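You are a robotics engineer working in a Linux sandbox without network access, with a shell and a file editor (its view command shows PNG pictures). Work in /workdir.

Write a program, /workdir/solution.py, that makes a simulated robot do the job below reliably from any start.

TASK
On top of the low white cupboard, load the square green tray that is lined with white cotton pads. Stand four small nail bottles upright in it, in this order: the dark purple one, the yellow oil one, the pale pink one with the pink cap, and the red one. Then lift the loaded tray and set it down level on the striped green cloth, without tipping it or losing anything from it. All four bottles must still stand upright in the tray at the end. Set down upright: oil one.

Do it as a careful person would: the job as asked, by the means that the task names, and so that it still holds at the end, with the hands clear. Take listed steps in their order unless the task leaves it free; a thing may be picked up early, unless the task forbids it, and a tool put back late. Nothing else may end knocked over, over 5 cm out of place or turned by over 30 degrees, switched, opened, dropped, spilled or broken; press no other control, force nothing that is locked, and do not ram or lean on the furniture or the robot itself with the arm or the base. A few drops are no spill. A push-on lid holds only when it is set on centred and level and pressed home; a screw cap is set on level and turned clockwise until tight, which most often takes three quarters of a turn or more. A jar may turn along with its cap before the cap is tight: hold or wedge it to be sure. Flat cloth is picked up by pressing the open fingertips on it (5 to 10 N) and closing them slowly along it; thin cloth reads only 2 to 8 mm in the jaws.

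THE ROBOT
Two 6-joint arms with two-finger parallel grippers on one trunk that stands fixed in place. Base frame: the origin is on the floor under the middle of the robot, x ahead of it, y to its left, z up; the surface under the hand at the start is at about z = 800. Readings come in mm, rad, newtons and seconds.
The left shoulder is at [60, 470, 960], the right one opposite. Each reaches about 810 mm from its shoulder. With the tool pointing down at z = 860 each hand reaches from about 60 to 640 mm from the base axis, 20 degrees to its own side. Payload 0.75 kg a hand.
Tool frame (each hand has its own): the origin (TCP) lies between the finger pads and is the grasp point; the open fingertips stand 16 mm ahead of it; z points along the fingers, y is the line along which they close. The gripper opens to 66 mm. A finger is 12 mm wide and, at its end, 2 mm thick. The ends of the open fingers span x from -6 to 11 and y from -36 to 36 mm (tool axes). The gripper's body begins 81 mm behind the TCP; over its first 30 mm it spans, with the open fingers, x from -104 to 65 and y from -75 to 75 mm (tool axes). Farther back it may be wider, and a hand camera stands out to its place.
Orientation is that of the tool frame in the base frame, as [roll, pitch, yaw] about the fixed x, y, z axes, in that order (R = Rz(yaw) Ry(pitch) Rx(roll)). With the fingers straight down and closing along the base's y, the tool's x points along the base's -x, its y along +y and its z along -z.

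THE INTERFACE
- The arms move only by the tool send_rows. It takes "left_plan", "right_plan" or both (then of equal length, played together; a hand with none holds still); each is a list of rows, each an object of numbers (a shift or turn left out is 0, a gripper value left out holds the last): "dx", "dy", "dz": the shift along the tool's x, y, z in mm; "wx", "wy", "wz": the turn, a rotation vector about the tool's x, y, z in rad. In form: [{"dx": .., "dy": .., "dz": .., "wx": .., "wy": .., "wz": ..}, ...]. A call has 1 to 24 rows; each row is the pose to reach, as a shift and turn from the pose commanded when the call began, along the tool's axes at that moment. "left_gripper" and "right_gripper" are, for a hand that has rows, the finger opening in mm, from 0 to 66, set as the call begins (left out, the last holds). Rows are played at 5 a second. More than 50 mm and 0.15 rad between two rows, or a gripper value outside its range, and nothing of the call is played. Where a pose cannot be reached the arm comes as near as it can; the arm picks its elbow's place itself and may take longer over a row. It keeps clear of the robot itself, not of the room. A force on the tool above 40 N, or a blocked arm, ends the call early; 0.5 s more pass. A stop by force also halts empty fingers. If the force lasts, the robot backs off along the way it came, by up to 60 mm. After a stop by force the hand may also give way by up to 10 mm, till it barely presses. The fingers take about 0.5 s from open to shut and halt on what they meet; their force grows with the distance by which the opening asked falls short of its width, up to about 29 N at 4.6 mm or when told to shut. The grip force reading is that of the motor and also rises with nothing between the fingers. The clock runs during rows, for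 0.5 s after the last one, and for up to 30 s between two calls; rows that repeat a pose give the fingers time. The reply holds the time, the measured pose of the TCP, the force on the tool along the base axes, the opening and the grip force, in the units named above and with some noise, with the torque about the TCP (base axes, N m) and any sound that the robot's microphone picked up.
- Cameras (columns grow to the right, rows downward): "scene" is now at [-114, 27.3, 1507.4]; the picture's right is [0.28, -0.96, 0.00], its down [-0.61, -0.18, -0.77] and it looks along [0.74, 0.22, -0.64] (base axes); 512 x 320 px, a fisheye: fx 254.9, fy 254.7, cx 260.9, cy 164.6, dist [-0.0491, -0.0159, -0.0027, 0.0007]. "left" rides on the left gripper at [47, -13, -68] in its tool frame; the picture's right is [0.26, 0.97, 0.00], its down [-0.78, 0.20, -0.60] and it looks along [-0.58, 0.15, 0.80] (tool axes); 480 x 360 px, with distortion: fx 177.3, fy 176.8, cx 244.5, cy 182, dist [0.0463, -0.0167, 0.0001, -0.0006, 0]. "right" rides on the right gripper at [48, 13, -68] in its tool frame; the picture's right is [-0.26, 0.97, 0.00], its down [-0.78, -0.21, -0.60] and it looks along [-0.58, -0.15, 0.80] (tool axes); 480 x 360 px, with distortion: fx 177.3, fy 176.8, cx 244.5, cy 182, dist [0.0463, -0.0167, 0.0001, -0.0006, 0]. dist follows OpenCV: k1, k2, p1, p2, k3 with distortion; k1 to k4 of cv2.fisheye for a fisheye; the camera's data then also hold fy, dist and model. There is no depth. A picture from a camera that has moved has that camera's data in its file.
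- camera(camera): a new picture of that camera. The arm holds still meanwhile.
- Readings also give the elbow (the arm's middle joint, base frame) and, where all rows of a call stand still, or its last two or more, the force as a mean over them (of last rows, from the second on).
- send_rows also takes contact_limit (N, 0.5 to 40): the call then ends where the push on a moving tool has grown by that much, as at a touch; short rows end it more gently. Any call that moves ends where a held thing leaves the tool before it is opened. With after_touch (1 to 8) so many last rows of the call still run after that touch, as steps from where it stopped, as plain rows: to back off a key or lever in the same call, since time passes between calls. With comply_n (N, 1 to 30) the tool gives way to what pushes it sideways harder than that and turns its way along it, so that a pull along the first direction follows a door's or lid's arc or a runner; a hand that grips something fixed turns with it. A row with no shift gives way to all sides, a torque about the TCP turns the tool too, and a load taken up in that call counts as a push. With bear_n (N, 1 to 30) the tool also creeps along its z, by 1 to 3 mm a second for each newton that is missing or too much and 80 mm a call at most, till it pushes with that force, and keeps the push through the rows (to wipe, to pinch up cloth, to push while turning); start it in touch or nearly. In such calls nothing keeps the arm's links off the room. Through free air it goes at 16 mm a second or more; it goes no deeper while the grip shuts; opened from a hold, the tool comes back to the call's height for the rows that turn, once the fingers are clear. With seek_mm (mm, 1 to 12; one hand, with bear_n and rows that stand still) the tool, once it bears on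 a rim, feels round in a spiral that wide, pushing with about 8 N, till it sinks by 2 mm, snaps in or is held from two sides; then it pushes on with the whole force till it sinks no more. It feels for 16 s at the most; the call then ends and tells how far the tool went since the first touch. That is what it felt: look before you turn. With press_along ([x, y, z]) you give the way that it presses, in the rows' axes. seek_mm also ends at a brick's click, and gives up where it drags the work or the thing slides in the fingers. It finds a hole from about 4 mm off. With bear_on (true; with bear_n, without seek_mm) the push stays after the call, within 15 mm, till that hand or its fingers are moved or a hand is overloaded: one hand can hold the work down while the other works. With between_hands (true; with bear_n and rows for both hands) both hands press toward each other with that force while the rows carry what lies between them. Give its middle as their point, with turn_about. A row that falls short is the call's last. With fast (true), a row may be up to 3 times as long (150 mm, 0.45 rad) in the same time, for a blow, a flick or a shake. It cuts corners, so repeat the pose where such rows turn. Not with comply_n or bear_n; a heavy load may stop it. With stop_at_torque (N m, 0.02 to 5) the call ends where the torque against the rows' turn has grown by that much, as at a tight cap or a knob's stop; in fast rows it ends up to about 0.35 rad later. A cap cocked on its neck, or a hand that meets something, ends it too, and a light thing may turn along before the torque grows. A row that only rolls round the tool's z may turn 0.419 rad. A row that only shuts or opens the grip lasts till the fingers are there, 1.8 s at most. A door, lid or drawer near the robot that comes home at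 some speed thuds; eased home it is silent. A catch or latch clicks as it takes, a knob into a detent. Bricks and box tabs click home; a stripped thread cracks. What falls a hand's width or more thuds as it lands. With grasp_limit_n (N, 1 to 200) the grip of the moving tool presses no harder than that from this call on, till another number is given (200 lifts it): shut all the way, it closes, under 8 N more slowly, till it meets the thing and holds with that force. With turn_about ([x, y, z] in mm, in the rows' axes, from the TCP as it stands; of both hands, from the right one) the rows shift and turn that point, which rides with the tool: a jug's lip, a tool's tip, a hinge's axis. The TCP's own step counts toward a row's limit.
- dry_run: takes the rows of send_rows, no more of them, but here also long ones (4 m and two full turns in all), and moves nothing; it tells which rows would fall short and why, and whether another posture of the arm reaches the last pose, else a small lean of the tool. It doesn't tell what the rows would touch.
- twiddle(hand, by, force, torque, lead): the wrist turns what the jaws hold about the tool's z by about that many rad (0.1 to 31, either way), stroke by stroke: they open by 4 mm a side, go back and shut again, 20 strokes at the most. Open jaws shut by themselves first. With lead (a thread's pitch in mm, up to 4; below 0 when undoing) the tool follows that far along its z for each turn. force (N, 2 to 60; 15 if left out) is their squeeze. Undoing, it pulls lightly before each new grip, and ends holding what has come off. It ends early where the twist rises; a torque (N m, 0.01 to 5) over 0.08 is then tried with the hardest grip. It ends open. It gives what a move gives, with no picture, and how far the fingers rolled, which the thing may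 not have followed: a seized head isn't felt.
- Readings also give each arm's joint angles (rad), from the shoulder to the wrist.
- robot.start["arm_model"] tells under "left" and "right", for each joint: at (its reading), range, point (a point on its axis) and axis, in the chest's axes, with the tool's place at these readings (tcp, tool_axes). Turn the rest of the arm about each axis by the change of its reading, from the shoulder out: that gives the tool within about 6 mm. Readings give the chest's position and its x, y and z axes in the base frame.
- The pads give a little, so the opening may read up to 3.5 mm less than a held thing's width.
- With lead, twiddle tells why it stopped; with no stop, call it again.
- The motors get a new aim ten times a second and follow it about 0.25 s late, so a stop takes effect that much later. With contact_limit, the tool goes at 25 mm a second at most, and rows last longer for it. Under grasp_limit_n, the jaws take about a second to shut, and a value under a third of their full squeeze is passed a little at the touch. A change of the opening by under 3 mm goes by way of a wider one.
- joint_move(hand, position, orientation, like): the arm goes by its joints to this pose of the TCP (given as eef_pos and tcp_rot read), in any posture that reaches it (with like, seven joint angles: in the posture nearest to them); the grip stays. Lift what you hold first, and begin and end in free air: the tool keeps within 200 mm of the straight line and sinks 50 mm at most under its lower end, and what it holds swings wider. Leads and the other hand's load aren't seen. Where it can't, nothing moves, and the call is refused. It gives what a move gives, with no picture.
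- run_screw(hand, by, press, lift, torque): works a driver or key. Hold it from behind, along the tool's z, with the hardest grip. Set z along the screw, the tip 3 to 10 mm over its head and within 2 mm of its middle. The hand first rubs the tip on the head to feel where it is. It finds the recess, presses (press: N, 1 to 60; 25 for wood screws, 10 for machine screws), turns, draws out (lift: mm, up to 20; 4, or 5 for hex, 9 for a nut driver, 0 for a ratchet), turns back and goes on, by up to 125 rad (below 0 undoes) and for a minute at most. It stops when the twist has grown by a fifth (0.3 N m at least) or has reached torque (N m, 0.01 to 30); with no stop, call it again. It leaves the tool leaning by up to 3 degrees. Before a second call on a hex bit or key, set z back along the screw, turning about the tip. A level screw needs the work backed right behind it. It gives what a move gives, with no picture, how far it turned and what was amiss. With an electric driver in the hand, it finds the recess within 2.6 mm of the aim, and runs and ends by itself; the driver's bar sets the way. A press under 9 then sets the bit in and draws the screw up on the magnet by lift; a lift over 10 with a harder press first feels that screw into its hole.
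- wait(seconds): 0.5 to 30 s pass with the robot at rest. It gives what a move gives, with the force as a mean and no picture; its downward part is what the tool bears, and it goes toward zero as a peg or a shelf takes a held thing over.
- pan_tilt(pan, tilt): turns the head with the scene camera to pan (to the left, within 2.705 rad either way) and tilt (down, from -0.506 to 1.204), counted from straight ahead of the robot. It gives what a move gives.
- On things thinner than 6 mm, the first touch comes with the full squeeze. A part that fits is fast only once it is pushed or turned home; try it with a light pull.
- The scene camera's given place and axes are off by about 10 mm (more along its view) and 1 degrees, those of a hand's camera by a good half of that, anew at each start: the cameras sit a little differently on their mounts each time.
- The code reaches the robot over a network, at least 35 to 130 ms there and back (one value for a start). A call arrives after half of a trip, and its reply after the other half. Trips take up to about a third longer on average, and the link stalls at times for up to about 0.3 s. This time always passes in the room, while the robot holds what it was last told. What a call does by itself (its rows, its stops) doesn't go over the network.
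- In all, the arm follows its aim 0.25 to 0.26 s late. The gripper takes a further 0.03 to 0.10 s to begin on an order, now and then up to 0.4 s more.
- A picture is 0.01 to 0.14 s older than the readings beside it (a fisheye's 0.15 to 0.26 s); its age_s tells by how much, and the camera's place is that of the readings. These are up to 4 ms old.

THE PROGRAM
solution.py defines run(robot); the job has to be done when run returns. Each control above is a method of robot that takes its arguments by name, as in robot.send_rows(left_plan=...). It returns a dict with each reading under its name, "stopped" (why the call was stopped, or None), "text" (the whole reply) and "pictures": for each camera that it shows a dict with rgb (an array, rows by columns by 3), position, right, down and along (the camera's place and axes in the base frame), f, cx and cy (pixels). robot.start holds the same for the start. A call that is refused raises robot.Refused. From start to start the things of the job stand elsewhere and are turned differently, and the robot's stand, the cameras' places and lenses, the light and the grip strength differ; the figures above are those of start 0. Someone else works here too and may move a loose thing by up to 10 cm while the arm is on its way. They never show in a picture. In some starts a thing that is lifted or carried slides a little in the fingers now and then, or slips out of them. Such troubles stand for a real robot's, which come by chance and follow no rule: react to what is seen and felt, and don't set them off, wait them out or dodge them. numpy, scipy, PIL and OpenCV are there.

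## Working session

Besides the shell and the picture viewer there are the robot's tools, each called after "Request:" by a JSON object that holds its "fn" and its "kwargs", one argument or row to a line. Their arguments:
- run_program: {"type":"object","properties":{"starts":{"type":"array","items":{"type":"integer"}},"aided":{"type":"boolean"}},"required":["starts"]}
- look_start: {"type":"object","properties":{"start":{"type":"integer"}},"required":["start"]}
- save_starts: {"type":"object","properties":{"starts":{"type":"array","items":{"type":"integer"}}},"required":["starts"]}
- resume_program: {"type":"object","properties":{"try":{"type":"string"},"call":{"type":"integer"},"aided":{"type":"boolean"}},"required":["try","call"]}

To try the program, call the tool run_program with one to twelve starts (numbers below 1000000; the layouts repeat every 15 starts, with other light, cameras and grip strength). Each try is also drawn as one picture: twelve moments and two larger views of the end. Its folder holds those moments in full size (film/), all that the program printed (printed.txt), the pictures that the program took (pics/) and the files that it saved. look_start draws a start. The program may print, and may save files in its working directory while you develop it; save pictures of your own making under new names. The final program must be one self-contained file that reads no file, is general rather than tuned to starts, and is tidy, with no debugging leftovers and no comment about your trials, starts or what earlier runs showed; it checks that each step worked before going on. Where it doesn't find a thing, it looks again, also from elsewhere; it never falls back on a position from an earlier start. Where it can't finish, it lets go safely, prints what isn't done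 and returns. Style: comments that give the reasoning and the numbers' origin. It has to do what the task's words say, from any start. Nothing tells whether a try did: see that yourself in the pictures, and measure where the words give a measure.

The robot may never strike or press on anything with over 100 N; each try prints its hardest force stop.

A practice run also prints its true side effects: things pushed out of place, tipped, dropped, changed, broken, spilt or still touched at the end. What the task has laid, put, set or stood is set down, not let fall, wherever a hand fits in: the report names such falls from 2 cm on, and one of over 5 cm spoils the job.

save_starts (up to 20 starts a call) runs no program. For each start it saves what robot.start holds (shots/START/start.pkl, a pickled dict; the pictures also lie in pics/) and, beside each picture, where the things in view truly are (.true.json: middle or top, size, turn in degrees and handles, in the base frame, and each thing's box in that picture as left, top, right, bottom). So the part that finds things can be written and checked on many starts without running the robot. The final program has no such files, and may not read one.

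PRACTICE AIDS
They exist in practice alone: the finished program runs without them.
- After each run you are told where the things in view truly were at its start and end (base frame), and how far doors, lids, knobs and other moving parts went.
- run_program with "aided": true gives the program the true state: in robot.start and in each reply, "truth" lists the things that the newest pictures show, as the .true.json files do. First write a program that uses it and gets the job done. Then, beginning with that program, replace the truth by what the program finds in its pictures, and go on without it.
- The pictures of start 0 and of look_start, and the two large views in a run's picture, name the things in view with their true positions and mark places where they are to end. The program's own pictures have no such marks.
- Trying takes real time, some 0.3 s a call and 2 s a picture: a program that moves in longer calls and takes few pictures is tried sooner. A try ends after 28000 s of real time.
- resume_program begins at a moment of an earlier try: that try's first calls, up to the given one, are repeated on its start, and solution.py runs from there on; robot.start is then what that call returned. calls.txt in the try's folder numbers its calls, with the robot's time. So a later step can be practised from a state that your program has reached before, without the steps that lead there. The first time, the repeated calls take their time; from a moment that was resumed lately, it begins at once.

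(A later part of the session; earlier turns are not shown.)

Request:
{"fn": "run_program", "kwargs": {
  "starts": [11011,12012,13013,14014,15015,16016,17017,18018,19019,20020]
}}

```text
start 11011: the program crashed; ended at 283 s after 152 calls; force stops 0; side effects: pad tray is still touched; picture: runs/043_start11011/film.png
truly, at the start (base frame, mm): pad tray top [439.0, -11.0, 804.0], turned -11.0 degrees; cuticle oil bottle middle [545.0, 10.0, 823.0], turned -90.0 degrees; pink gel bottle middle [500.0, 100.0, 823.0], turned -90.0 degrees; red polish bottle middle [390.0, 110.0, 823.0], turned -90.0 degrees; cotton pad tray middle [439.0, -11.0, 806.0], turned -11.0 degrees; small terry cloth middle [427.0, -252.0, 803.0], its own corners [[328.0, -148.0, 803.0], [322.0, -346.0, 803.0], [521.0, -352.0, 803.0], [527.0, -155.0, 803.0]], 100% lying open; spray bottle trigger middle [363.0, 310.0, 1025.0], turned to -0.0 degrees (shut 0.0, open 20.0); red polish brush middle [390.0, 110.0, 841.0], turned -90.0 degrees; cotton pad middle [408.0, -32.0, 802.0], its own corners [[375.0, -50.0, 802.0], [423.0, -61.0, 802.0], [442.0, -14.0, 802.0], [392.0, -3.0, 802.0]], 100% lying open; cotton pad middle [467.0, -42.0, 802.0], its own corners [[434.0, -63.0, 802.0], [484.0, -71.0, 802.0], [500.0, -23.0, 802.0], [450.0, -14.0, 802.0]], 100% lying open; spray bottle middle [400.0, 310.0, 935.0], turned 0.0 degrees; pink gel brush middle [500.0, 100.0, 841.0], turned -90.0 degrees; cotton pad middle [419.0, 28.0, 802.0], its own corners [[387.0, 6.0, 802.0], [437.0, 0.0, 802.0], [450.0, 49.0, 802.0], [400.0, 55.0, 802.0]], 100% lying open; cuticle oil brush middle [545.0, 10.0, 841.0], turned -90.0 degrees; cotton pad middle [478.0, 17.0, 802.0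], its own corners [[447.0, -7.0, 802.0], [497.0, -10.0, 802.0], [508.0, 40.0, 802.0], [458.0, 43.0, 802.0]], 100% lying open; hand cream tube middle [620.0, -50.0, 865.0], turned 90.0 degrees
truly, at the end (base frame, mm): plum polish bottle middle [388.0, -43.0, 861.0], turned -71.0 degrees; pad tray top [439.0, -9.0, 839.0], turned -10.0 degrees; cuticle oil bottle middle [418.0, -12.0, 860.0], turned -83.0 degrees; pink gel bottle middle [479.0, -57.0, 860.0], turned -100.0 degrees; red polish bottle middle [460.0, -18.0, 860.0], turned -45.0 degrees; cotton pad tray middle [439.0, -9.0, 841.0], turned -10.0 degrees; small terry cloth middle [427.0, -252.0, 803.0], its own corners [[328.0, -148.0, 803.0], [322.0, -346.0, 803.0], [521.0, -352.0, 803.0], [527.0, -155.0, 803.0]], 100% lying open; cotton pad middle [408.0, -30.0, 837.0], its own corners [[374.0, -48.0, 837.0], [424.0, -59.0, 837.0], [442.0, -11.0, 837.0], [392.0, 0.0, 837.0]], 100% lying open; cotton pad middle [467.0, -40.0, 837.0], its own corners [[434.0, -60.0, 837.0], [484.0, -69.0, 836.0], [500.0, -21.0, 837.0], [450.0, -12.0, 837.0]], 100% lying open; pink gel brush middle [480.0, -57.0, 877.0], turned -100.0 degrees; plum polish brush middle [388.0, -43.0, 878.0], turned -71.0 degrees; cuticle oil brush middle [418.0, -12.0, 878.0], turned -83.0 degrees; red polish brush middle [460.0, -18.0, 878.0], turned -45.0 degrees; cotton pad middle [419.0, 28.0, 837.0], its own corners [[387.0, 6.0, 837.0], [437.0, 0.0, 837.0], [450.0, 50.0, 837.0], [400.0, 55.0, 838.0]], 100% lying open; cotton pad middle [477.0, 20.0, 837.0], its own corners [[446.0, -3.0, 837.0], [496.0, -8.0, 837.0], [508.0, 42.0, 837.0], [458.0, 47.0, 837.0]], 100% lying open; hand cream tube middle [620.0, -50.0, 865.0], turned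 90.0 degrees
truly, parts that move: spray bottle trigger turns from 0 (shut) to 20 (open) degrees: -0 at the start, -0 to -0 on the way, -0 at the end; body lotion pump bottle pump slides from 0 (shut) to 13 (open) mm: -0 at the start, -0 to -0 on the way, -0 at the end
solution.py:699: RuntimeWarning: Mean of empty slice.
  return (green - green.mean()) / (green.std() + 1e-6)
  ret = ret.dtype.type(ret / rcount)
  ret = _var(a, axis=axis, dtype=dtype, out=out, ddof=ddof,
  arrmean = um.true_divide(arrmean, div, out=arrmean,
  ret = ret.dtype.type(ret / rcount)
Traceback (most recent call last):
  File "solution.py", line 1874, in run
    Job(robot).do()
    ~~~~~~~~~~~~~^^
  File "solution.py", line 1854, in do
    self.step(len(mishaps))
    ~~~~~~~~~^^^^^^^^^^^^^^
  File "solution.py", line 1848, in step
    self.carry_tray()
    ~~~~~~~~~~~~~~~^^
  File "solution.py", line 1778, in carry_tray
    self.check_pinch()
    ~~~~~~~~~~~~~~~~^^
  File "solution.py", line 1768, in check_pinch
    if max(pried, self.pinch.sag(self.hand.look())) > MOST_SAG:
                  ~~~~~~~~~~~~~~^^^^^^^^^^^^^^^^^^
  File "solution.py", line 705, in sag
    x = robust_fit(lambda x: self.pattern(view, image, x) - pattern, x, spread, 0.5)
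  File "solution.py", line 96, in robust_fit
    if np.abs(J @ step).max() < 0.02:
       ~~~~~~~~~~~~~~~~~~~~^^
ValueError: zero-size array to reduction operation maximum which has no identity

start 12012: the program ran to its end; ended at 330 s after 174 calls; force stops 0; side effects: none; picture: runs/043_start12012/film.png
truly, at the start (base frame, mm): plum polish bottle middle [495.0, -90.0, 823.0], turned -90.0 degrees; pad tray top [377.0, -17.0, 804.0], turned 97.0 degrees; cuticle oil bottle middle [495.0, 10.0, 823.0], turned -90.0 degrees; pink gel bottle middle [450.0, 100.0, 823.0], turned -90.0 degrees; red polish bottle middle [340.0, 110.0, 823.0], turned -90.0 degrees; cotton pad tray middle [377.0, -17.0, 806.0], turned 97.0 degrees; small terry cloth middle [377.0, -252.0, 803.0], its own corners [[278.0, -148.0, 803.0], [272.0, -346.0, 803.0], [471.0, -352.0, 803.0], [477.0, -155.0, 803.0]], 100% lying open; red polish brush middle [340.0, 110.0, 841.0], turned -90.0 degrees; spray bottle trigger middle [313.0, 310.0, 1025.0], turned to -0.0 degrees (shut 0.0, open 20.0); pink gel brush middle [450.0, 100.0, 841.0], turned -90.0 degrees; cotton pad middle [338.0, 11.0, 802.0], its own corners [[370.0, -11.0, 802.0], [358.0, 38.0, 802.0], [307.0, 33.0, 802.0], [320.0, -16.0, 802.0]], 100% lying open; cotton pad middle [398.0, 19.0, 802.0], its own corners [[427.0, -6.0, 802.0], [420.0, 44.0, 802.0], [369.0, 44.0, 802.0], [377.0, -6.0, 802.0]], 100% lying open; spray bottle middle [350.0, 310.0, 935.0], turned 0.0 degrees; cotton pad middle [346.0, -48.0, 802.0], its own corners [[377.0, -72.0, 802.0], [367.0, -22.0, 802.0], [316.0, -25.0, 802.0], [326.0, -74.0, 802.0]], 100% lying open; cuticle oil brush middle [495.0, 10.0, 841.0],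 turned -90.0 degrees; plum polish brush middle [495.0, -90.0, 841.0], turned -90.0 degrees
truly, at the end (base frame, mm): plum polish bottle middle [325.0, -295.0, 830.0], turned -92.0 degrees; pad tray top [375.0, -247.0, 809.0], turned 89.0 degrees; cuticle oil bottle middle [362.0, -279.0, 830.0], turned -104.0 degrees; pink gel bottle middle [327.0, -207.0, 830.0], turned -97.0 degrees; red polish bottle middle [349.0, -236.0, 830.0], turned -37.0 degrees; cotton pad tray middle [375.0, -247.0, 811.0], turned 89.0 degrees; small terry cloth middle [377.0, -252.0, 803.0], its own corners [[278.0, -148.0, 803.0], [272.0, -346.0, 803.0], [471.0, -352.0, 803.0], [477.0, -155.0, 803.0]], 100% lying open; spray bottle trigger middle [313.0, 310.0, 1025.0], turned to -0.0 degrees (shut 0.0, open 20.0); plum polish brush middle [325.0, -295.0, 848.0], turned -92.0 degrees; cuticle oil brush middle [361.0, -279.0, 848.0], turned -104.0 degrees; red polish brush middle [349.0, -236.0, 848.0], turned -37.0 degrees; pink gel brush middle [327.0, -207.0, 848.0], turned -97.0 degrees; spray bottle middle [350.0, 310.0, 935.0], turned 0.0 degrees; cotton pad middle [337.0, -278.0, 807.0], its own corners [[360.0, -308.0, 807.0], [361.0, -259.0, 807.0], [316.0, -248.0, 807.0], [311.0, -297.0, 807.0]], 100% lying open; cotton pad middle [337.0, -225.0, 807.0], its own corners [[360.0, -255.0, 807.0], [363.0, -205.0, 807.0], [316.0, -198.0, 807.0], [314.0, -244.0, 807.0]], 100% lying open; cotton pad middle [398.0, -283.0, 808.0], its own corners [[424.0, -311.0, 807.0], [423.0, -262.0, 807.0], [373.0, -255.0, 807.0], [374.0, -305.0, 807.0]], 100% lying open
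truly, parts that move: spray bottle trigger turns from 0 (shut) to 20 (open) degrees: -0 at the start, -0 to -0 on the way, -0 at the end; body lotion pump bottle pump slides from 0 (shut) to 13 (open) mm: -0 at the start, -0 to -0 on the way, -0 at the end
The four bottles stand in the tray, and the tray stands on the cloth.

start 13013: the program ran to its end; ended at 360 s after 180 calls; force stops 0; side effects: none; picture: runs/043_start13013/film.png
truly, at the start (base frame, mm): plum polish bottle middle [545.0, -90.0, 823.0], turned -90.0 degrees; pad tray top [408.0, -24.0, 804.0], turned -110.0 degrees; cuticle oil bottle middle [545.0, 10.0, 823.0], turned -90.0 degrees; pink gel bottle middle [500.0, 100.0, 823.0], turned -90.0 degrees; red polish bottle middle [390.0, 110.0, 823.0], turned -90.0 degrees; cotton pad tray middle [408.0, -24.0, 806.0], turned -110.0 degrees; small terry cloth middle [427.0, -252.0, 803.0], its own corners [[328.0, -148.0, 803.0], [322.0, -346.0, 803.0], [521.0, -352.0, 803.0], [527.0, -155.0, 803.0]], 100% lying open; spray bottle trigger middle [363.0, 310.0, 1025.0], turned to -0.0 degrees (shut 0.0, open 20.0); red polish brush middle [390.0, 110.0, 841.0], turned -90.0 degrees; cotton pad middle [372.0, -46.0, 802.0], its own corners [[358.0, -11.0, 802.0], [341.0, -58.0, 802.0], [386.0, -82.0, 802.0], [403.0, -34.0, 802.0]], 100% lying open; cotton pad middle [429.0, -67.0, 802.0], its own corners [[411.0, -33.0, 802.0], [399.0, -82.0, 802.0], [447.0, -101.0, 802.0], [458.0, -51.0, 802.0]], 100% lying open; cotton pad middle [393.0, 10.0, 802.0], its own corners [[381.0, 46.0, 802.0], [361.0, 0.0, 802.0], [405.0, -26.0, 802.0], [424.0, 20.0, 802.0]], 100% lying open; plum polish brush middle [545.0,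 -90.0, 841.0], turned -90.0 degrees; cotton pad middle [450.0, -11.0, 802.0], its own corners [[434.0, 24.0, 802.0], [419.0, -24.0, 802.0], [465.0, -45.0, 802.0], [480.0, 3.0, 802.0]], 100% lying open; spray bottle middle [400.0, 310.0, 935.0], turned 0.0 degrees; pink gel brush middle [500.0, 100.0, 841.0], turned -90.0 degrees
truly, at the end (base frame, mm): plum polish bottle middle [447.0, -258.0, 830.0], turned -63.0 degrees; pad tray top [425.0, -247.0, 809.0], turned -94.0 degrees; cuticle oil bottle middle [469.0, -299.0, 830.0], turned -61.0 degrees; pink gel bottle middle [376.0, -292.0, 830.0], turned -70.0 degrees; red polish bottle middle [401.0, -252.0, 830.0], turned -99.0 degrees; cotton pad tray middle [425.0, -247.0, 811.0], turned -94.0 degrees; small terry cloth middle [427.0, -252.0, 803.0], its own corners [[328.0, -148.0, 803.0], [322.0, -346.0, 803.0], [521.0, -352.0, 803.0], [527.0, -155.0, 803.0]], 100% lying open; pink gel brush middle [375.0, -292.0, 848.0], turned -70.0 degrees; red polish brush middle [401.0, -252.0, 848.0], turned -99.0 degrees; cuticle oil brush middle [469.0, -299.0, 848.0], turned -61.0 degrees; plum polish brush middle [447.0, -258.0, 848.0], turned -63.0 degrees; cotton pad middle [397.0, -281.0, 807.0], its own corners [[372.0, -254.0, 807.0], [373.0, -303.0, 807.0], [421.0, -306.0, 807.0], [421.0, -258.0, 807.0]], 100% lying open; spray bottle middle [400.0, 310.0, 935.0], turned 0.0 degrees; cotton pad middle [457.0, -286.0, 807.0], its own corners [[430.0, -258.0, 807.0], [432.0, -309.0, 807.0], [483.0, -314.0, 807.0], [480.0, -263.0, 807.0]], 100% lying open; cotton pad middle [401.0, -224.0, 807.0], its own corners [[379.0, -192.0, 807.0], [374.0, -242.0, 807.0], [423.0, -255.0, 807.0], [428.0, -205.0, 807.0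]], 100% lying open; cotton pad middle [461.0, -225.0, 807.0], its own corners [[436.0, -196.0, 807.0], [435.0, -246.0, 807.0], [485.0, -254.0, 807.0], [486.0, -204.0, 807.0]], 100% lying open
truly, parts that move: spray bottle trigger turns from 0 (shut) to 20 (open) degrees: -0 at the start, -0 to -0 on the way, -0 at the end; body lotion pump bottle pump slides from 0 (shut) to 13 (open) mm: -0 at the start, -0 to -0 on the way, -0 at the end
The four bottles stand in the tray, and the tray stands on the cloth.

start 14014: the program ran to its end; ended at 370 s after 190 calls; force stops 0; side effects: none; picture: runs/043_start14014/film.png
truly, at the start (base frame, mm): plum polish bottle middle [495.0, -90.0, 823.0], turned -90.0 degrees; pad tray top [355.0, -62.0, 804.0], turned -92.0 degrees; cuticle oil bottle middle [495.0, 10.0, 823.0], turned -90.0 degrees; pink gel bottle middle [450.0, 100.0, 823.0], turned -90.0 degrees; red polish bottle middle [340.0, 110.0, 823.0], turned -90.0 degrees; cotton pad tray middle [355.0, -62.0, 806.0], turned -92.0 degrees; small terry cloth middle [377.0, -252.0, 803.0], its own corners [[278.0, -148.0, 803.0], [272.0, -346.0, 803.0], [471.0, -352.0, 803.0], [477.0, -155.0, 803.0]], 100% lying open; red polish brush middle [340.0, 110.0, 841.0], turned -90.0 degrees; spray bottle trigger middle [313.0, 310.0, 1025.0], turned to -0.0 degrees (shut 0.0, open 20.0); pink gel brush middle [450.0, 100.0, 841.0], turned -90.0 degrees; spray bottle middle [350.0, 310.0, 935.0], turned 0.0 degrees; plum polish brush middle [495.0, -90.0, 841.0], turned -90.0 degrees; cuticle oil brush middle [495.0, 10.0, 841.0], turned -90.0 degrees; lid middle [570.0, 190.0, 927.0], turned -90.0 degrees; cotton pad middle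 [330.0, -35.0, 802.0], its own corners [[307.0, -4.0, 802.0], [303.0, -54.0, 802.0], [353.0, -65.0, 802.0], [357.0, -15.0, 802.0]], 100% lying open; cotton pad middle [388.0, -96.0, 802.0], its own corners [[361.0, -69.0, 802.0], [365.0, -120.0, 802.0], [416.0, -123.0, 802.0], [411.0, -72.0, 802.0]], 100% lying open
truly, at the end (base frame, mm): plum polish bottle middle [341.0, -289.0, 831.0], turned -74.0 degrees; pad tray top [380.0, -246.0, 809.0], turned -90.0 degrees; cuticle oil bottle middle [375.0, -268.0, 831.0], turned -79.0 degrees; pink gel bottle middle [340.0, -206.0, 831.0], turned -87.0 degrees; red polish bottle middle [375.0, -225.0, 831.0], turned -52.0 degrees; cotton pad tray middle [380.0, -246.0, 811.0], turned -90.0 degrees; small terry cloth middle [378.0, -252.0, 803.0], its own corners [[278.0, -148.0, 803.0], [272.0, -346.0, 803.0], [471.0, -352.0, 803.0], [477.0, -155.0, 803.0]], 100% lying open; spray bottle trigger middle [313.0, 310.0, 1025.0], turned to -0.0 degrees (shut 0.0, open 20.0); plum polish brush middle [341.0, -289.0, 848.0], turned -74.0 degrees; cuticle oil brush middle [375.0, -267.0, 848.0], turned -79.0 degrees; pink gel brush middle [340.0, -206.0, 848.0], turned -87.0 degrees; red polish brush middle [375.0, -225.0, 848.0], turned -52.0 degrees; spray bottle middle [350.0, 310.0, 935.0], turned 0.0 degrees; cotton pad middle [353.0, -280.0, 807.0], its own corners [[328.0, -252.0, 808.0], [328.0, -302.0, 808.0], [379.0, -309.0, 807.0], [378.0, -258.0, 807.0]], 100% lying open; cotton pad middle [355.0, -219.0, 807.0], its own corners [[330.0, -190.0, 807.0], [329.0, -240.0, 808.0], [379.0, -248.0, 807.0], [380.0, -198.0, 807.0]], 100% lying open; cotton pad middle [414.0, -280.0, 807.0], its own corners [[385.0,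 -254.0, 807.0], [391.0, -304.0, 807.0], [442.0, -305.0, 807.0], [436.0, -255.0, 807.0]], 100% lying open
truly, parts that move: spray bottle trigger turns from 0 (shut) to 20 (open) degrees: -0 at the start, -0 to -0 on the way, -0 at the end; body lotion pump bottle pump slides from 0 (shut) to 13 (open) mm: -0 at the start, -0 to -0 on the way, -0 at the end
The four bottles stand in the tray, and the tray stands on the cloth.

start 15015: the program ran to its end; ended at 389 s after 205 calls; force stops 0; side effects: none; picture: runs/043_start15015/film.png
truly, at the start (base frame, mm): pad tray top [392.0, -63.0, 804.0], turned -8.0 degrees; cuticle oil bottle middle [545.0, 10.0, 823.0], turned -90.0 degrees; pink gel bottle middle [500.0, 100.0, 823.0], turned -90.0 degrees; red polish bottle middle [390.0, 110.0, 823.0], turned -90.0 degrees; cotton pad tray middle [392.0, -63.0, 806.0], turned -8.0 degrees; small terry cloth middle [427.0, -252.0, 803.0], its own corners [[328.0, -148.0, 803.0], [322.0, -346.0, 803.0], [521.0, -352.0, 803.0], [527.0, -155.0, 803.0]], 100% lying open; spray bottle trigger middle [363.0, 310.0, 1025.0], turned to -0.0 degrees (shut 0.0, open 20.0); red polish brush middle [390.0, 110.0, 841.0], turned -90.0 degrees; cotton pad middle [362.0, -85.0, 802.0], its own corners [[330.0, -105.0, 802.0], [379.0, -114.0, 802.0], [395.0, -66.0, 802.0], [345.0, -57.0, 802.0]], 100% lying open; cotton pad middle [422.0, -93.0, 802.0], its own corners [[390.0, -115.0, 802.0], [440.0, -121.0, 802.0], [453.0, -71.0, 802.0], [403.0, -66.0, 802.0]], 100% lying open; spray bottle middle [400.0, 310.0, 935.0], turned 0.0 degrees; plum polish brush middle [545.0, -90.0, 841.0], turned -90.0 degrees; cotton pad middle [370.0, -25.0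, 802.0], its own corners [[339.0, -49.0, 802.0], [390.0, -52.0, 802.0], [400.0, -2.0, 802.0], [350.0, 1.0, 802.0]], 100% lying open; pink gel brush middle [500.0, 100.0, 841.0], turned -90.0 degrees; cotton pad middle [429.0, -33.0, 802.0], its own corners [[400.0, -58.0, 802.0], [450.0, -59.0, 802.0], [458.0, -8.0, 802.0], [408.0, -8.0, 802.0]], 100% lying open; cuticle oil brush middle [545.0, 10.0, 841.0], turned -90.0 degrees
truly, at the end (base frame, mm): plum polish bottle middle [385.0, -283.0, 830.0], turned -74.0 degrees; pad tray top [431.0, -245.0, 809.0], turned -5.0 degrees; cuticle oil bottle middle [421.0, -268.0, 830.0], turned -113.0 degrees; pink gel bottle middle [395.0, -198.0, 830.0], turned -84.0 degrees; red polish bottle middle [426.0, -226.0, 830.0], turned -50.0 degrees; cotton pad tray middle [431.0, -245.0, 811.0], turned -5.0 degrees; small terry cloth middle [428.0, -252.0, 803.0], its own corners [[328.0, -149.0, 803.0], [322.0, -346.0, 803.0], [521.0, -352.0, 803.0], [527.0, -155.0, 803.0]], 100% lying open; plum polish brush middle [385.0, -283.0, 848.0], turned -74.0 degrees; cuticle oil brush middle [422.0, -268.0, 848.0], turned -113.0 degrees; red polish brush middle [426.0, -226.0, 848.0], turned -50.0 degrees; pink gel brush middle [395.0, -198.0, 848.0], turned -84.0 degrees; spray bottle middle [400.0, 310.0, 935.0], turned 0.0 degrees; cotton pad middle [400.0, -269.0, 807.0], its own corners [[368.0, -290.0, 807.0], [418.0, -297.0, 807.0], [432.0, -248.0, 807.0], [382.0, -241.0, 807.0]], 100% lying open; cotton pad middle [405.0, -208.0, 807.0], its own corners [[376.0, -232.0, 807.0], [426.0, -234.0, 807.0], [435.0, -184.0, 807.0], [384.0, -182.0, 807.0]], 100% lying open; cotton pad middle [460.0, -275.0, 807.0], its own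 corners [[429.0, -298.0, 807.0], [479.0, -301.0, 805.0], [490.0, -252.0, 805.0], [440.0, -248.0, 807.0]], 100% lying open; cotton pad middle [466.0, -214.0, 809.0], its own corners [[440.0, -241.0, 816.0], [487.0, -238.0, 805.0], [494.0, -189.0, 805.0], [444.0, -192.0, 807.0]], 100% lying open
truly, parts that move: spray bottle trigger turns from 0 (shut) to 20 (open) degrees: -0 at the start, -0 to -0 on the way, -0 at the end; body lotion pump bottle pump slides from 0 (shut) to 13 (open) mm: -0 at the start, -0 to -0 on the way, -0 at the end
A step failed: the oil bottle has slid to the end of its cap.
The four bottles stand in the tray, and the tray stands on the cloth.

start 16016: the simulator could not run this start; take another

start 17017: the program ran to its end; ended at 331 s after 177 calls; force stops 0; side effects: none; picture: runs/043_start17017/film.png
truly, at the start (base frame, mm): plum polish bottle middle [595.0, -140.0, 823.0], turned -90.0 degrees; pad tray top [477.0, -70.0, 804.0], turned 128.0 degrees; cuticle oil bottle middle [595.0, -40.0, 823.0], turned -90.0 degrees; pink gel bottle middle [550.0, 50.0, 823.0], turned -90.0 degrees; red polish bottle middle [440.0, 60.0, 823.0], turned -90.0 degrees; cotton pad tray middle [477.0, -70.0, 806.0], turned 128.0 degrees; small terry cloth middle [477.0, -302.0, 803.0], its own corners [[378.0, -198.0, 803.0], [372.0, -396.0, 803.0], [571.0, -402.0, 803.0], [577.0, -205.0, 803.0]], 100% lying open; spray bottle trigger middle [413.0, 260.0, 1025.0], turned to -0.0 degrees (shut 0.0, open 20.0); red polish brush middle [440.0, 60.0, 841.0], turned -90.0 degrees; spray bottle middle [450.0, 260.0, 935.0], turned 0.0 degrees; cotton pad middle [429.0, -66.0, 802.0], its own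 corners [[468.0, -68.0, 802.0], [432.0, -33.0, 802.0], [391.0, -63.0, 802.0], [427.0, -99.0, 802.0]], 100% lying open; cotton pad middle [467.0, -113.0, 802.0], its own corners [[505.0, -117.0, 802.0], [471.0, -80.0, 802.0], [429.0, -108.0, 802.0], [463.0, -145.0, 802.0]], 100% lying open; pink gel brush middle [550.0, 50.0, 841.0], turned -90.0 degrees; cotton pad middle [477.0, -28.0, 802.0], its own corners [[514.0, -35.0, 802.0], [483.0, 5.0, 802.0], [439.0, -21.0, 802.0], [471.0, -61.0, 802.0]], 100% lying open; cotton pad middle [514.0, -75.0, 802.0], its own corners [[551.0, -83.0, 802.0], [522.0, -43.0, 802.0], [477.0, -66.0, 802.0], [506.0, -107.0, 802.0]], 100% lying open; plum polish brush middle [595.0, -140.0, 841.0], turned -90.0 degrees
truly, at the end (base frame, mm): plum polish bottle middle [448.0, -346.0, 830.0], turned -108.0 degrees; pad tray top [482.0, -295.0, 809.0], turned 103.0 degrees; cuticle oil bottle middle [472.0, -275.0, 830.0], turned -107.0 degrees; pink gel bottle middle [480.0, -316.0, 830.0], turned -83.0 degrees; red polish bottle middle [433.0, -262.0, 830.0], turned -121.0 degrees; cotton pad tray middle [482.0, -295.0, 811.0], turned 103.0 degrees; small terry cloth middle [478.0, -302.0, 803.0], its own corners [[378.0, -198.0, 803.0], [373.0, -396.0, 803.0], [571.0, -402.0, 803.0], [577.0, -205.0, 803.0]], 100% lying open; spray bottle trigger middle [413.0, 260.0, 1025.0], turned to -0.0 degrees (shut 0.0, open 20.0); plum polish brush middle [448.0, -346.0, 848.0], turned -108.0 degrees; red polish brush middle [433.0, -262.0, 848.0], turned -121.0 degrees; pink gel brush middle [480.0, -316.0, 848.0], turned -83.0 degrees; cuticle oil brush middle [471.0, -275.0, 848.0], turned -107.0 degrees; cotton pad middle [450.0,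 -331.0, 808.0], its own corners [[478.0, -356.0, 807.0], [469.0, -308.0, 807.0], [422.0, -307.0, 807.0], [431.0, -354.0, 807.0]], 100% lying open; cotton pad middle [438.0, -271.0, 807.0], its own corners [[472.0, -290.0, 807.0], [455.0, -243.0, 807.0], [407.0, -252.0, 807.0], [422.0, -300.0, 807.0]], 100% lying open; spray bottle middle [450.0, 260.0, 935.0], turned 0.0 degrees; cotton pad middle [509.0, -319.0, 807.0], its own corners [[539.0, -343.0, 807.0], [530.0, -294.0, 807.0], [479.0, -295.0, 807.0], [488.0, -345.0, 807.0]], 100% lying open
truly, parts that move: spray bottle trigger turns from 0 (shut) to 20 (open) degrees: -0 at the start, -0 to -0 on the way, -0 at the end; body lotion pump bottle pump slides from 0 (shut) to 13 (open) mm: -0 at the start, -0 to -0 on the way, -0 at the end
The four bottles stand in the tray, and the tray stands on the cloth.

start 18018: the program ran to its end; ended at 626 s after 286 calls; force stops 0; side effects: red polish tipped; picture: runs/043_start18018/film.png
truly, at the start (base frame, mm): plum polish bottle middle [545.0, -90.0, 823.0], turned -90.0 degrees; pad tray top [415.0, -26.0, 804.0], turned -54.0 degrees; cuticle oil bottle middle [545.0, 10.0, 823.0], turned -90.0 degrees; pink gel bottle middle [500.0, 100.0, 823.0], turned -90.0 degrees; red polish bottle middle [390.0, 110.0, 823.0], turned -90.0 degrees; cotton pad tray middle [415.0, -26.0, 806.0], turned -54.0 degrees; small terry cloth middle [427.0, -252.0, 803.0], its own corners [[328.0, -148.0, 803.0], [322.0, -346.0, 803.0], [521.0, -352.0, 803.0], [527.0, -155.0, 803.0]], 100% lying open; red polish brush middle [390.0, 110.0, 841.0], turned -90.0 degrees; spray bottle trigger middle [363.0, 310.0, 1025.0], turned to -0.0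 degrees (shut 0.0, open 20.0); pink gel brush middle [500.0, 100.0, 841.0], turned -90.0 degrees; spray bottle middle [400.0, 310.0, 935.0], turned 0.0 degrees; cotton pad middle [427.0, 16.0, 802.0], its own corners [[389.0, 22.0, 802.0], [421.0, -17.0, 802.0], [465.0, 10.0, 802.0], [433.0, 49.0, 802.0]], 100% lying open; cotton pad middle [379.0, -20.0, 802.0], its own corners [[342.0, -10.0, 802.0], [369.0, -51.0, 802.0], [415.0, -30.0, 802.0], [387.0, 12.0, 802.0]], 100% lying open; cuticle oil brush middle [545.0, 10.0, 841.0], turned -90.0 degrees; cotton pad middle [414.0, -68.0, 802.0], its own corners [[376.0, -60.0, 802.0], [406.0, -100.0, 802.0], [451.0, -76.0, 802.0], [421.0, -36.0, 802.0]], 100% lying open; cotton pad middle [462.0, -32.0, 802.0], its own corners [[424.0, -28.0, 802.0], [458.0, -65.0, 802.0], [500.0, -37.0, 802.0], [466.0, 0.0, 802.0]], 100% lying open
truly, at the end (base frame, mm): plum polish bottle middle [399.0, -11.0, 825.0], turned -75.0 degrees; pad tray top [415.0, -26.0, 804.0], turned -54.0 degrees; cuticle oil bottle middle [408.0, -83.0, 825.0], turned -87.0 degrees; pink gel bottle middle [424.0, -46.0, 825.0], turned -78.0 degrees; cotton pad tray middle [415.0, -26.0, 806.0], turned -54.0 degrees; small terry cloth middle [427.0, -252.0, 803.0], its own corners [[328.0, -148.0, 803.0], [322.0, -346.0, 803.0], [521.0, -352.0, 803.0], [527.0, -155.0, 803.0]], 100% lying open; spray bottle middle [400.0, 310.0, 935.0], turned 0.0 degrees; cuticle oil brush middle [408.0, -83.0, 843.0], turned -87.0 degrees; pink gel brush middle [424.0, -46.0, 843.0], turned -78.0 degrees; cotton pad middle [414.0, -68.0, 802.0], its own corners [[376.0, -60.0, 802.0], [406.0, -100.0, 802.0], [451.0, -76.0, 802.0], [421.0, -36.0, 802.0]], 100%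 lying open; plum polish brush middle [399.0, -11.0, 843.0], turned -75.0 degrees; cotton pad middle [462.0, -32.0, 802.0], its own corners [[424.0, -28.0, 802.0], [458.0, -65.0, 802.0], [500.0, -37.0, 802.0], [466.0, 0.0, 802.0]], 100% lying open; body lotion pump bottle pump middle [620.0, 320.0, 998.0], slid to -0.0 (shut 0.0, open 13.0); hand cream tube middle [620.0, -50.0, 865.0], turned 90.0 degrees; lid middle [620.0, 190.0, 927.0], turned -90.0 degrees; cotton pad middle [378.0, -20.0, 802.0], its own corners [[341.0, -10.0, 802.0], [369.0, -51.0, 802.0], [415.0, -30.0, 802.0], [387.0, 12.0, 802.0]], 100% lying open
truly, parts that move: spray bottle trigger turns from 0 (shut) to 20 (open) degrees: -0 at the start, -0 to -0 on the way, -0 at the end; body lotion pump bottle pump slides from 0 (shut) to 13 (open) mm: -0 at the start, -0 to -0 on the way, -0 at the end
A step failed: the right arm was stopped: stopped in row 10 (right hand): the held thing left the tool; the commanded pose is now the measured one.
A step failed: the red bottle is not to be seen.
A step failed: the red bottle is not to be seen.
A step failed: the red bottle is not to be seen.
A step failed: the red bottle is not to be seen.
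Not done: the red bottle is not stood in the tray; the loaded tray is not set down on the cloth.

start 19019: the program ran to its end; ended at 347 s after 179 calls; force stops 0; side effects: none; picture: runs/043_start19019/film.png
truly, at the start (base frame, mm): plum polish bottle middle [495.0, -190.0, 823.0], turned -90.0 degrees; pad tray top [369.0, -166.0, 804.0], turned 3.0 degrees; cuticle oil bottle middle [495.0, -90.0, 823.0], turned -90.0 degrees; pink gel bottle middle [450.0, 0.0, 823.0], turned -90.0 degrees; red polish bottle middle [340.0, 10.0, 823.0], turned -90.0 degrees; cotton pad tray middle [369.0, -166.0, 806.0], turned 3.0 degrees; small terry cloth middle [377.0, -352.0, 803.0], its own corners [[278.0, -248.0, 803.0], [272.0, -446.0, 803.0], [471.0, -452.0, 803.0], [477.0, -255.0, 803.0]], 100% lying open; red polish brush middle [340.0, 10.0, 841.0], turned -90.0 degrees; spray bottle trigger middle [313.0, 210.0, 1025.0], turned to -0.0 degrees (shut 0.0, open 20.0); pink gel brush middle [450.0, 0.0, 841.0], turned -90.0 degrees; spray bottle middle [350.0, 210.0, 935.0], turned 0.0 degrees; plum polish brush middle [495.0, -190.0, 841.0], turned -90.0 degrees; cotton pad middle [340.0, -133.0, 802.0], its own corners [[315.0, -162.0, 802.0], [365.0, -156.0, 802.0], [366.0, -105.0, 802.0], [316.0, -111.0, 802.0]], 100% lying open; cotton pad middle [344.0, -193.0, 802.0], its own corners [[316.0, -219.0, 802.0], [366.0, -218.0, 802.0], [372.0, -168.0, 802.0], [322.0, -169.0, 802.0]], 100% lying open; cuticle oil brush middle [495.0, -90.0, 841.0], turned -90.0 degrees; cotton pad middle [404.0, -190.0, 802.0], its own corners [[376.0, -217.0, 802.0], [427.0, -214.0, 802.0], [431.0, -163.0, 802.0], [380.0, -167.0, 802.0]],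 100% lying open
truly, at the end (base frame, mm): plum polish bottle middle [348.0, -302.0, 830.0], turned -87.0 degrees; pad tray top [383.0, -351.0, 809.0], turned -2.0 degrees; cuticle oil bottle middle [361.0, -338.0, 830.0], turned -44.0 degrees; pink gel bottle middle [405.0, -339.0, 830.0], turned -135.0 degrees; red polish bottle middle [429.0, -311.0, 830.0], turned -95.0 degrees; cotton pad tray middle [383.0, -351.0, 811.0], turned -2.0 degrees; small terry cloth middle [377.0, -352.0, 803.0], its own corners [[278.0, -248.0, 803.0], [272.0, -446.0, 803.0], [471.0, -452.0, 803.0], [477.0, -255.0, 803.0]], 100% lying open; spray bottle trigger middle [313.0, 210.0, 1025.0], turned to -0.0 degrees (shut 0.0, open 20.0); cuticle oil brush middle [362.0, -338.0, 848.0], turned -44.0 degrees; spray bottle middle [350.0, 210.0, 935.0], turned 0.0 degrees; plum polish brush middle [348.0, -301.0, 848.0], turned -87.0 degrees; pink gel brush middle [405.0, -339.0, 848.0], turned -135.0 degrees; red polish brush middle [429.0, -311.0, 848.0], turned -95.0 degrees; cotton pad middle [352.0, -371.0, 807.0], its own corners [[320.0, -392.0, 807.0], [369.0, -400.0, 807.0], [384.0, -351.0, 807.0], [334.0, -343.0, 807.0]], 100% lying open; cotton pad middle [363.0, -312.0, 808.0], its own corners [[329.0, -326.0, 809.0], [361.0, -335.0, 807.0], [398.0, -311.0, 807.0], [358.0, -288.0, 807.0]], 97% lying open; body lotion pump bottle pump middle [570.0, 220.0, 998.0], slid to -0.0 (shut 0.0, open 13.0)
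truly, parts that move: spray bottle trigger turns from 0 (shut) to 20 (open) degrees: -0 at the start, -0 to -0 on the way, -0 at the end; body lotion pump bottle pump slides from 0 (shut) to 13 (open) mm: -0 at the start, -0 to -0 on the way, -0 at the end
The four bottles stand in the tray, and the tray stands on the cloth.

start 20020: the program ran to its end; ended at 397 s after 207 calls; force stops 0; side effects: none; picture: runs/043_start20020/film.png
truly, at the start (base frame, mm): plum polish bottle middle [545.0, -90.0, 823.0], turned -90.0 degrees; pad tray top [434.0, -56.0, 804.0], turned 168.0 degrees; cuticle oil bottle middle [545.0, 10.0, 823.0], turned -90.0 degrees; pink gel bottle middle [500.0, 100.0, 823.0], turned -90.0 degrees; red polish bottle middle [390.0, 110.0, 823.0], turned -90.0 degrees; cotton pad tray middle [434.0, -56.0, 806.0], turned 168.0 degrees; small terry cloth middle [427.0, -252.0, 803.0], its own corners [[328.0, -148.0, 803.0], [322.0, -346.0, 803.0], [521.0, -352.0, 803.0], [527.0, -155.0, 803.0]], 100% lying open; red polish brush middle [390.0, 110.0, 841.0], turned -90.0 degrees; spray bottle trigger middle [363.0, 310.0, 1025.0], turned to -0.0 degrees (shut 0.0, open 20.0); pink gel brush middle [500.0, 100.0, 841.0], turned -90.0 degrees; cotton pad middle [395.0, -83.0, 802.0], its own corners [[426.0, -60.0, 802.0], [376.0, -56.0, 802.0], [364.0, -105.0, 802.0], [414.0, -110.0, 802.0]], 100% lying open; spray bottle middle [400.0, 310.0, 935.0], turned 0.0 degrees; cotton pad middle [453.0, -95.0, 802.0], its own corners [[485.0, -75.0, 802.0], [435.0, -67.0, 802.0], [421.0, -116.0, 802.0], [471.0, -123.0, 802.0]], 100% lying open; cotton pad middle [407.0, -24.0, 802.0], its own corners [[440.0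, -5.0, 802.0], [391.0, 5.0, 802.0], [374.0, -43.0, 802.0], [423.0, -53.0, 802.0]], 100% lying open; cuticle oil brush middle [545.0, 10.0, 841.0], turned -90.0 degrees; plum polish brush middle [545.0, -90.0, 841.0], turned -90.0 degrees
truly, at the end (base frame, mm): plum polish bottle middle [443.0, -297.0, 830.0], turned -78.0 degrees; pad tray top [431.0, -249.0, 809.0], turned 177.0 degrees; cuticle oil bottle middle [384.0, -218.0, 830.0], turned -87.0 degrees; pink gel bottle middle [414.0, -253.0, 830.0], turned -61.0 degrees; red polish bottle middle [403.0, -296.0, 830.0], turned -105.0 degrees; cotton pad tray middle [431.0, -249.0, 811.0], turned 177.0 degrees; small terry cloth middle [428.0, -252.0, 803.0], its own corners [[328.0, -148.0, 803.0], [322.0, -345.0, 803.0], [521.0, -352.0, 803.0], [527.0, -155.0, 803.0]], 100% lying open; red polish brush middle [403.0, -296.0, 848.0], turned -105.0 degrees; pink gel brush middle [414.0, -252.0, 848.0], turned -61.0 degrees; cuticle oil brush middle [384.0, -218.0, 848.0], turned -87.0 degrees; plum polish brush middle [443.0, -297.0, 848.0], turned -78.0 degrees; cotton pad middle [414.0, -291.0, 808.0], its own corners [[449.0, -279.0, 807.0], [402.0, -262.0, 807.0], [381.0, -306.0, 807.0], [425.0, -312.0, 818.0]], 100% lying open; spray bottle middle [400.0, 310.0, 935.0], turned 0.0 degrees; cotton pad middle [392.0, -238.0, 808.0], its own corners [[423.0, -223.0, 807.0], [377.0, -210.0, 807.0], [367.0, -251.0, 807.0], [403.0, -268.0, 807.0]], 99% lying open; cotton pad middle [469.0, -311.0, 814.0], its own corners [[501.0, -293.0, 819.0], [454.0, -287.0, 807.0], [435.0, -323.0, 814.0], [483.0, -338.0, 809.0]], 100% lying open; cotton pad middle [449.0, -253.0, 807.0], its own corners [[479.0, -229.0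, 807.0], [429.0, -227.0, 807.0], [419.0, -276.0, 807.0], [469.0, -279.0, 807.0]], 100% lying open
truly, parts that move: spray bottle trigger turns from 0 (shut) to 20 (open) degrees: -0 at the start, -0 to -0 on the way, -0 at the end; body lotion pump bottle pump slides from 0 (shut) to 13 (open) mm: -0 at the start, -0 to -0 on the way, -0 at the end
A step failed: the tray sags in the fingers.
The four bottles stand in the tray, and the tray stands on the cloth.
```

```bash
cd /workdir; ls runs/043_start11011 runs/043_start11011/pics | tail -12; tail -22 runs/043_start11011/calls.txt | cut -c1-200; ls runs/043_start18018/pics/*.png | wc -l
```

```text
163_right.json
163_right.png
165_right.json
165_right.png
171_right.json
171_right.png
172_left.json
172_left.png
180_right.json
180_right.png
182_right.json
182_right.png
131 243.0 s send_rows
132 244.6 s send_rows
133 244.6 s camera
134 248.8 s send_rows
135 248.9 s camera
136 253.1 s send_rows
137 253.2 s camera
138 259.2 s send_rows
139 260.8 s send_rows
140 262.3 s send_rows
141 265.3 s send_rows
142 265.4 s camera
143 265.4 s camera
144 268.3 s send_rows
145 270.7 s send_rows
146 272.1 s send_rows
147 274.2 s send_rows
148 276.6 s send_rows
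149 278.6 s send_rows
150 278.6 s camera
151 282.5 s send_rows
152 282.6 s camera
131
```

View /workdir/runs/043_start18018/film.png

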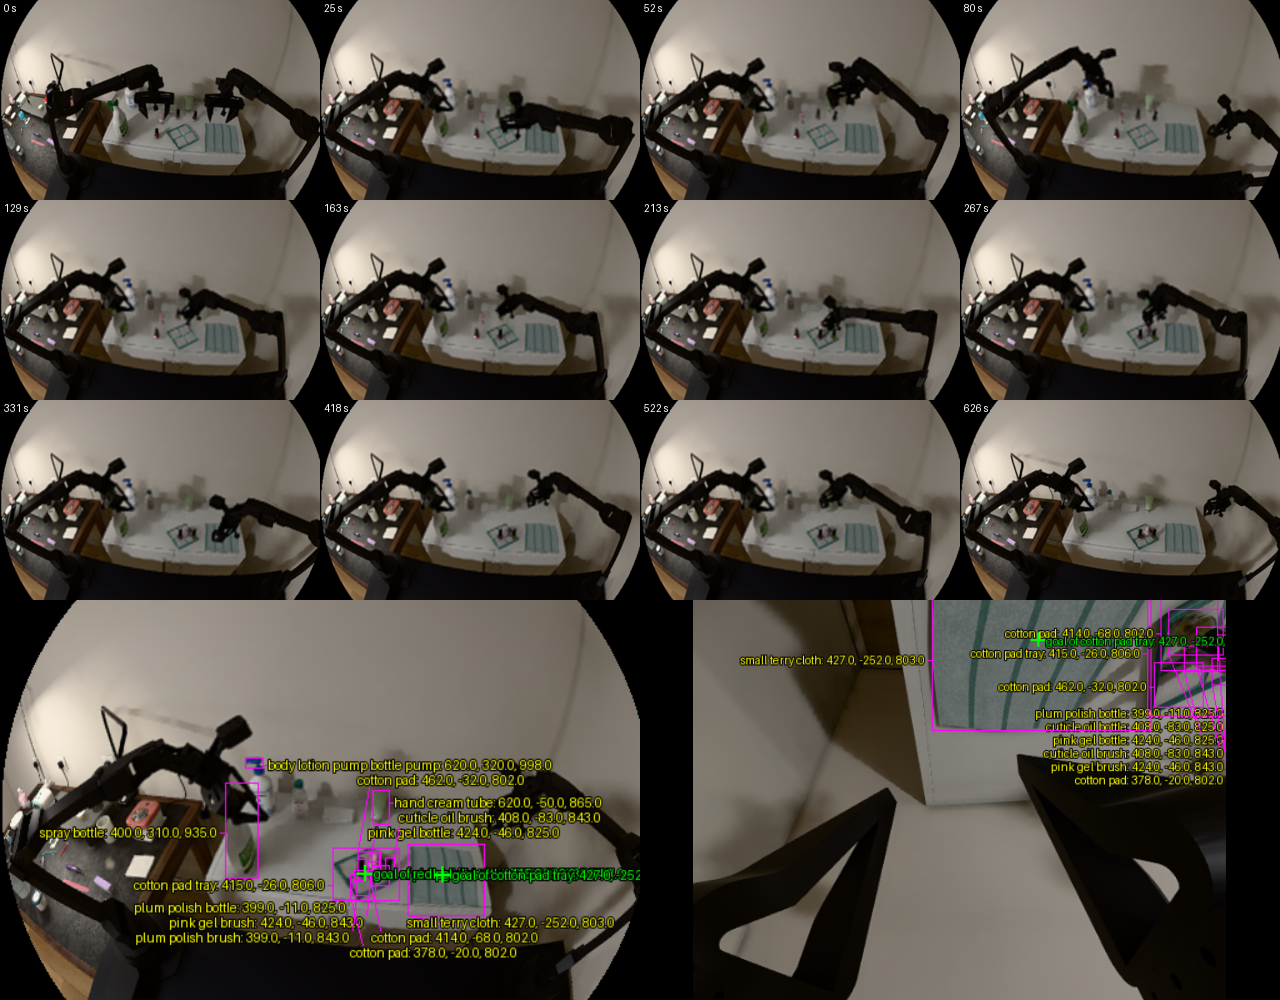

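```bash
cd /workdir; sed -n 100,140p runs/043_start18018/calls.txt | cut -c1-160; ls runs/043_start18018/pics/*.png | sed 's/.*\///' | tr '\n' ' '; cat mont.py
```

```text
100 191.7 s send_rows
101 191.8 s camera
102 193.6 s send_rows
103 193.7 s camera
104 195.6 s send_rows
105 195.7 s camera
106 197.6 s send_rows
107 197.7 s camera
108 199.3 s send_rows
109 201.8 s send_rows
110 201.9 s camera
111 202.2 s camera
112 204.9 s send_rows
113 207.3 s send_rows
114 209.7 s send_rows
115 212.6 s send_rows
116 215.2 s send_rows
117 215.3 s camera
118 215.6 s camera
119 217.7 s send_rows
120 220.4 s send_rows
121 222.0 s send_rows
122 224.6 s send_rows
123 224.7 s camera
124 228.8 s send_rows
125 228.9 s camera
126 232.0 s send_rows
127 232.1 s camera
128 233.8 s send_rows
129 236.4 s send_rows
130 236.5 s camera
131 236.7 s camera
132 239.7 s send_rows
133 241.5 s send_rows
134 243.9 s send_rows
135 244.1 s camera
136 247.3 s send_rows
137 247.4 s camera
138 251.7 s send_rows
139 251.8 s camera
140 255.9 s send_rows
000_left.png 000_right.png 000_scene.png 005_right.png 008_right.png 010_left.png 012_left.png 013_left.png 016_right.png 018_right.png 021_right.png 025_right.png 029_right.png 033_right.png 034_right.png 037_right.png 039_right.png 042_right.png 044_right.png 047_left.png 051_left.png 054_left.png 058_right.png 060_right.png 062_right.png 065_right.png 067_right.png 072_right.png 073_left.png 075_right.png 083_right.png 084_left.png 090_right.png 092_right.png 094_right.png 097_right.png 099_right.png 102_right.png 103_left.png 112_right.png 113_left.png 119_right.png 121_right.png 124_right.png 126_right.png 128_right.png 130_right.png 134_right.png 135_left.png 142_right.png 143_left.png 149_right.png 151_right.png 153_right.png 156_right.png 158_left.png 162_left.png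 164_right.png 167_right.png 169_right.png 171_right.png 174_right.png 176_right.png 178_right.png 180_right.png 183_right.png 185_right.png 189_right.png 191_right.png 193_right.png 196_right.png 198_right.png 200_right.png 203_right.png 205_right.png 207_right.png 211_right.png 212_left.png 214_right.png 216_right.png 218_right.png 222_right.png 224_right.png 226_right.png 228_right.png 230_right.png 233_right.png 235_right.png 237_right.png 239_right.png 242_right.png 244_right.png 246_right.png 248_right.png 252_right.png 253_left.png 255_right.png 257_right.png 259_right.png 262_right.png 264_right.png 266_right.png 268_right.png 270_right.png 272_right.png 275_right.png 277_right.png 279_right.png 281_right.png 283_right.png 286_right.png 288_right.png 291_right.png 292_left.png 294_right.png 296_right.png 299_right.png 301_right.png 303_right.png 305_right.png 307_right.png 309_right.png 311_right.png 314_right.png 316_right.png 318_right.png 320_right.png 322_right.png 324_right.png 327_right.png 330_right.png import cv2,numpy as np,sys
def mont(files,out,cols=3,scale=1.0,gamma=1.0):
    ims=[cv2.imread(f) for f in files]
    ims=[cv2.resize(i,None,fx=scale,fy=scale,interpolation=cv2.INTER_CUBIC) for i in ims]
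    h=max(i.shape[0] for i in ims);w=max(i.shape[1] for i in ims)
    rows=(len(ims)+cols-1)//cols
    M=np.zeros((rows*h,cols*w,3),np.uint8)
    for k,i in enumerate(ims):
        i=(255*(i/255.)**gamma).astype(np.uint8)
        cv2.putText(i,files[k][-30:],(3,12),0,0.4,(0,255,255),1)
        M[k//cols*h:k//cols*h+i.shape[0],k%cols*w:k%cols*w+i.shape[1]]=i
    cv2.imwrite(out,M)
if __name__=='__main__':
    mont(sys.argv[5:],sys.argv[1],int(sys.argv[2]),float(sys.argv[3]),float(sys.argv[4]))
```

```bash
cd /workdir/runs/043_start18018/pics; python3 /workdir/mont.py /tmp/a.png 3 1 0.7 153_right.png 156_right.png 158_left.png 162_left.png 164_right.png 167_right.png 169_right.png 171_right.png 174_right.png 176_right.png 178_right.png 180_right.png; cd ../../043_start11011/pics; python3 /workdir/mont.py /tmp/b.png 2 1.2 0.7 171_right.png 172_left.png 180_right.png 182_right.png
```

```text
(no output)
```

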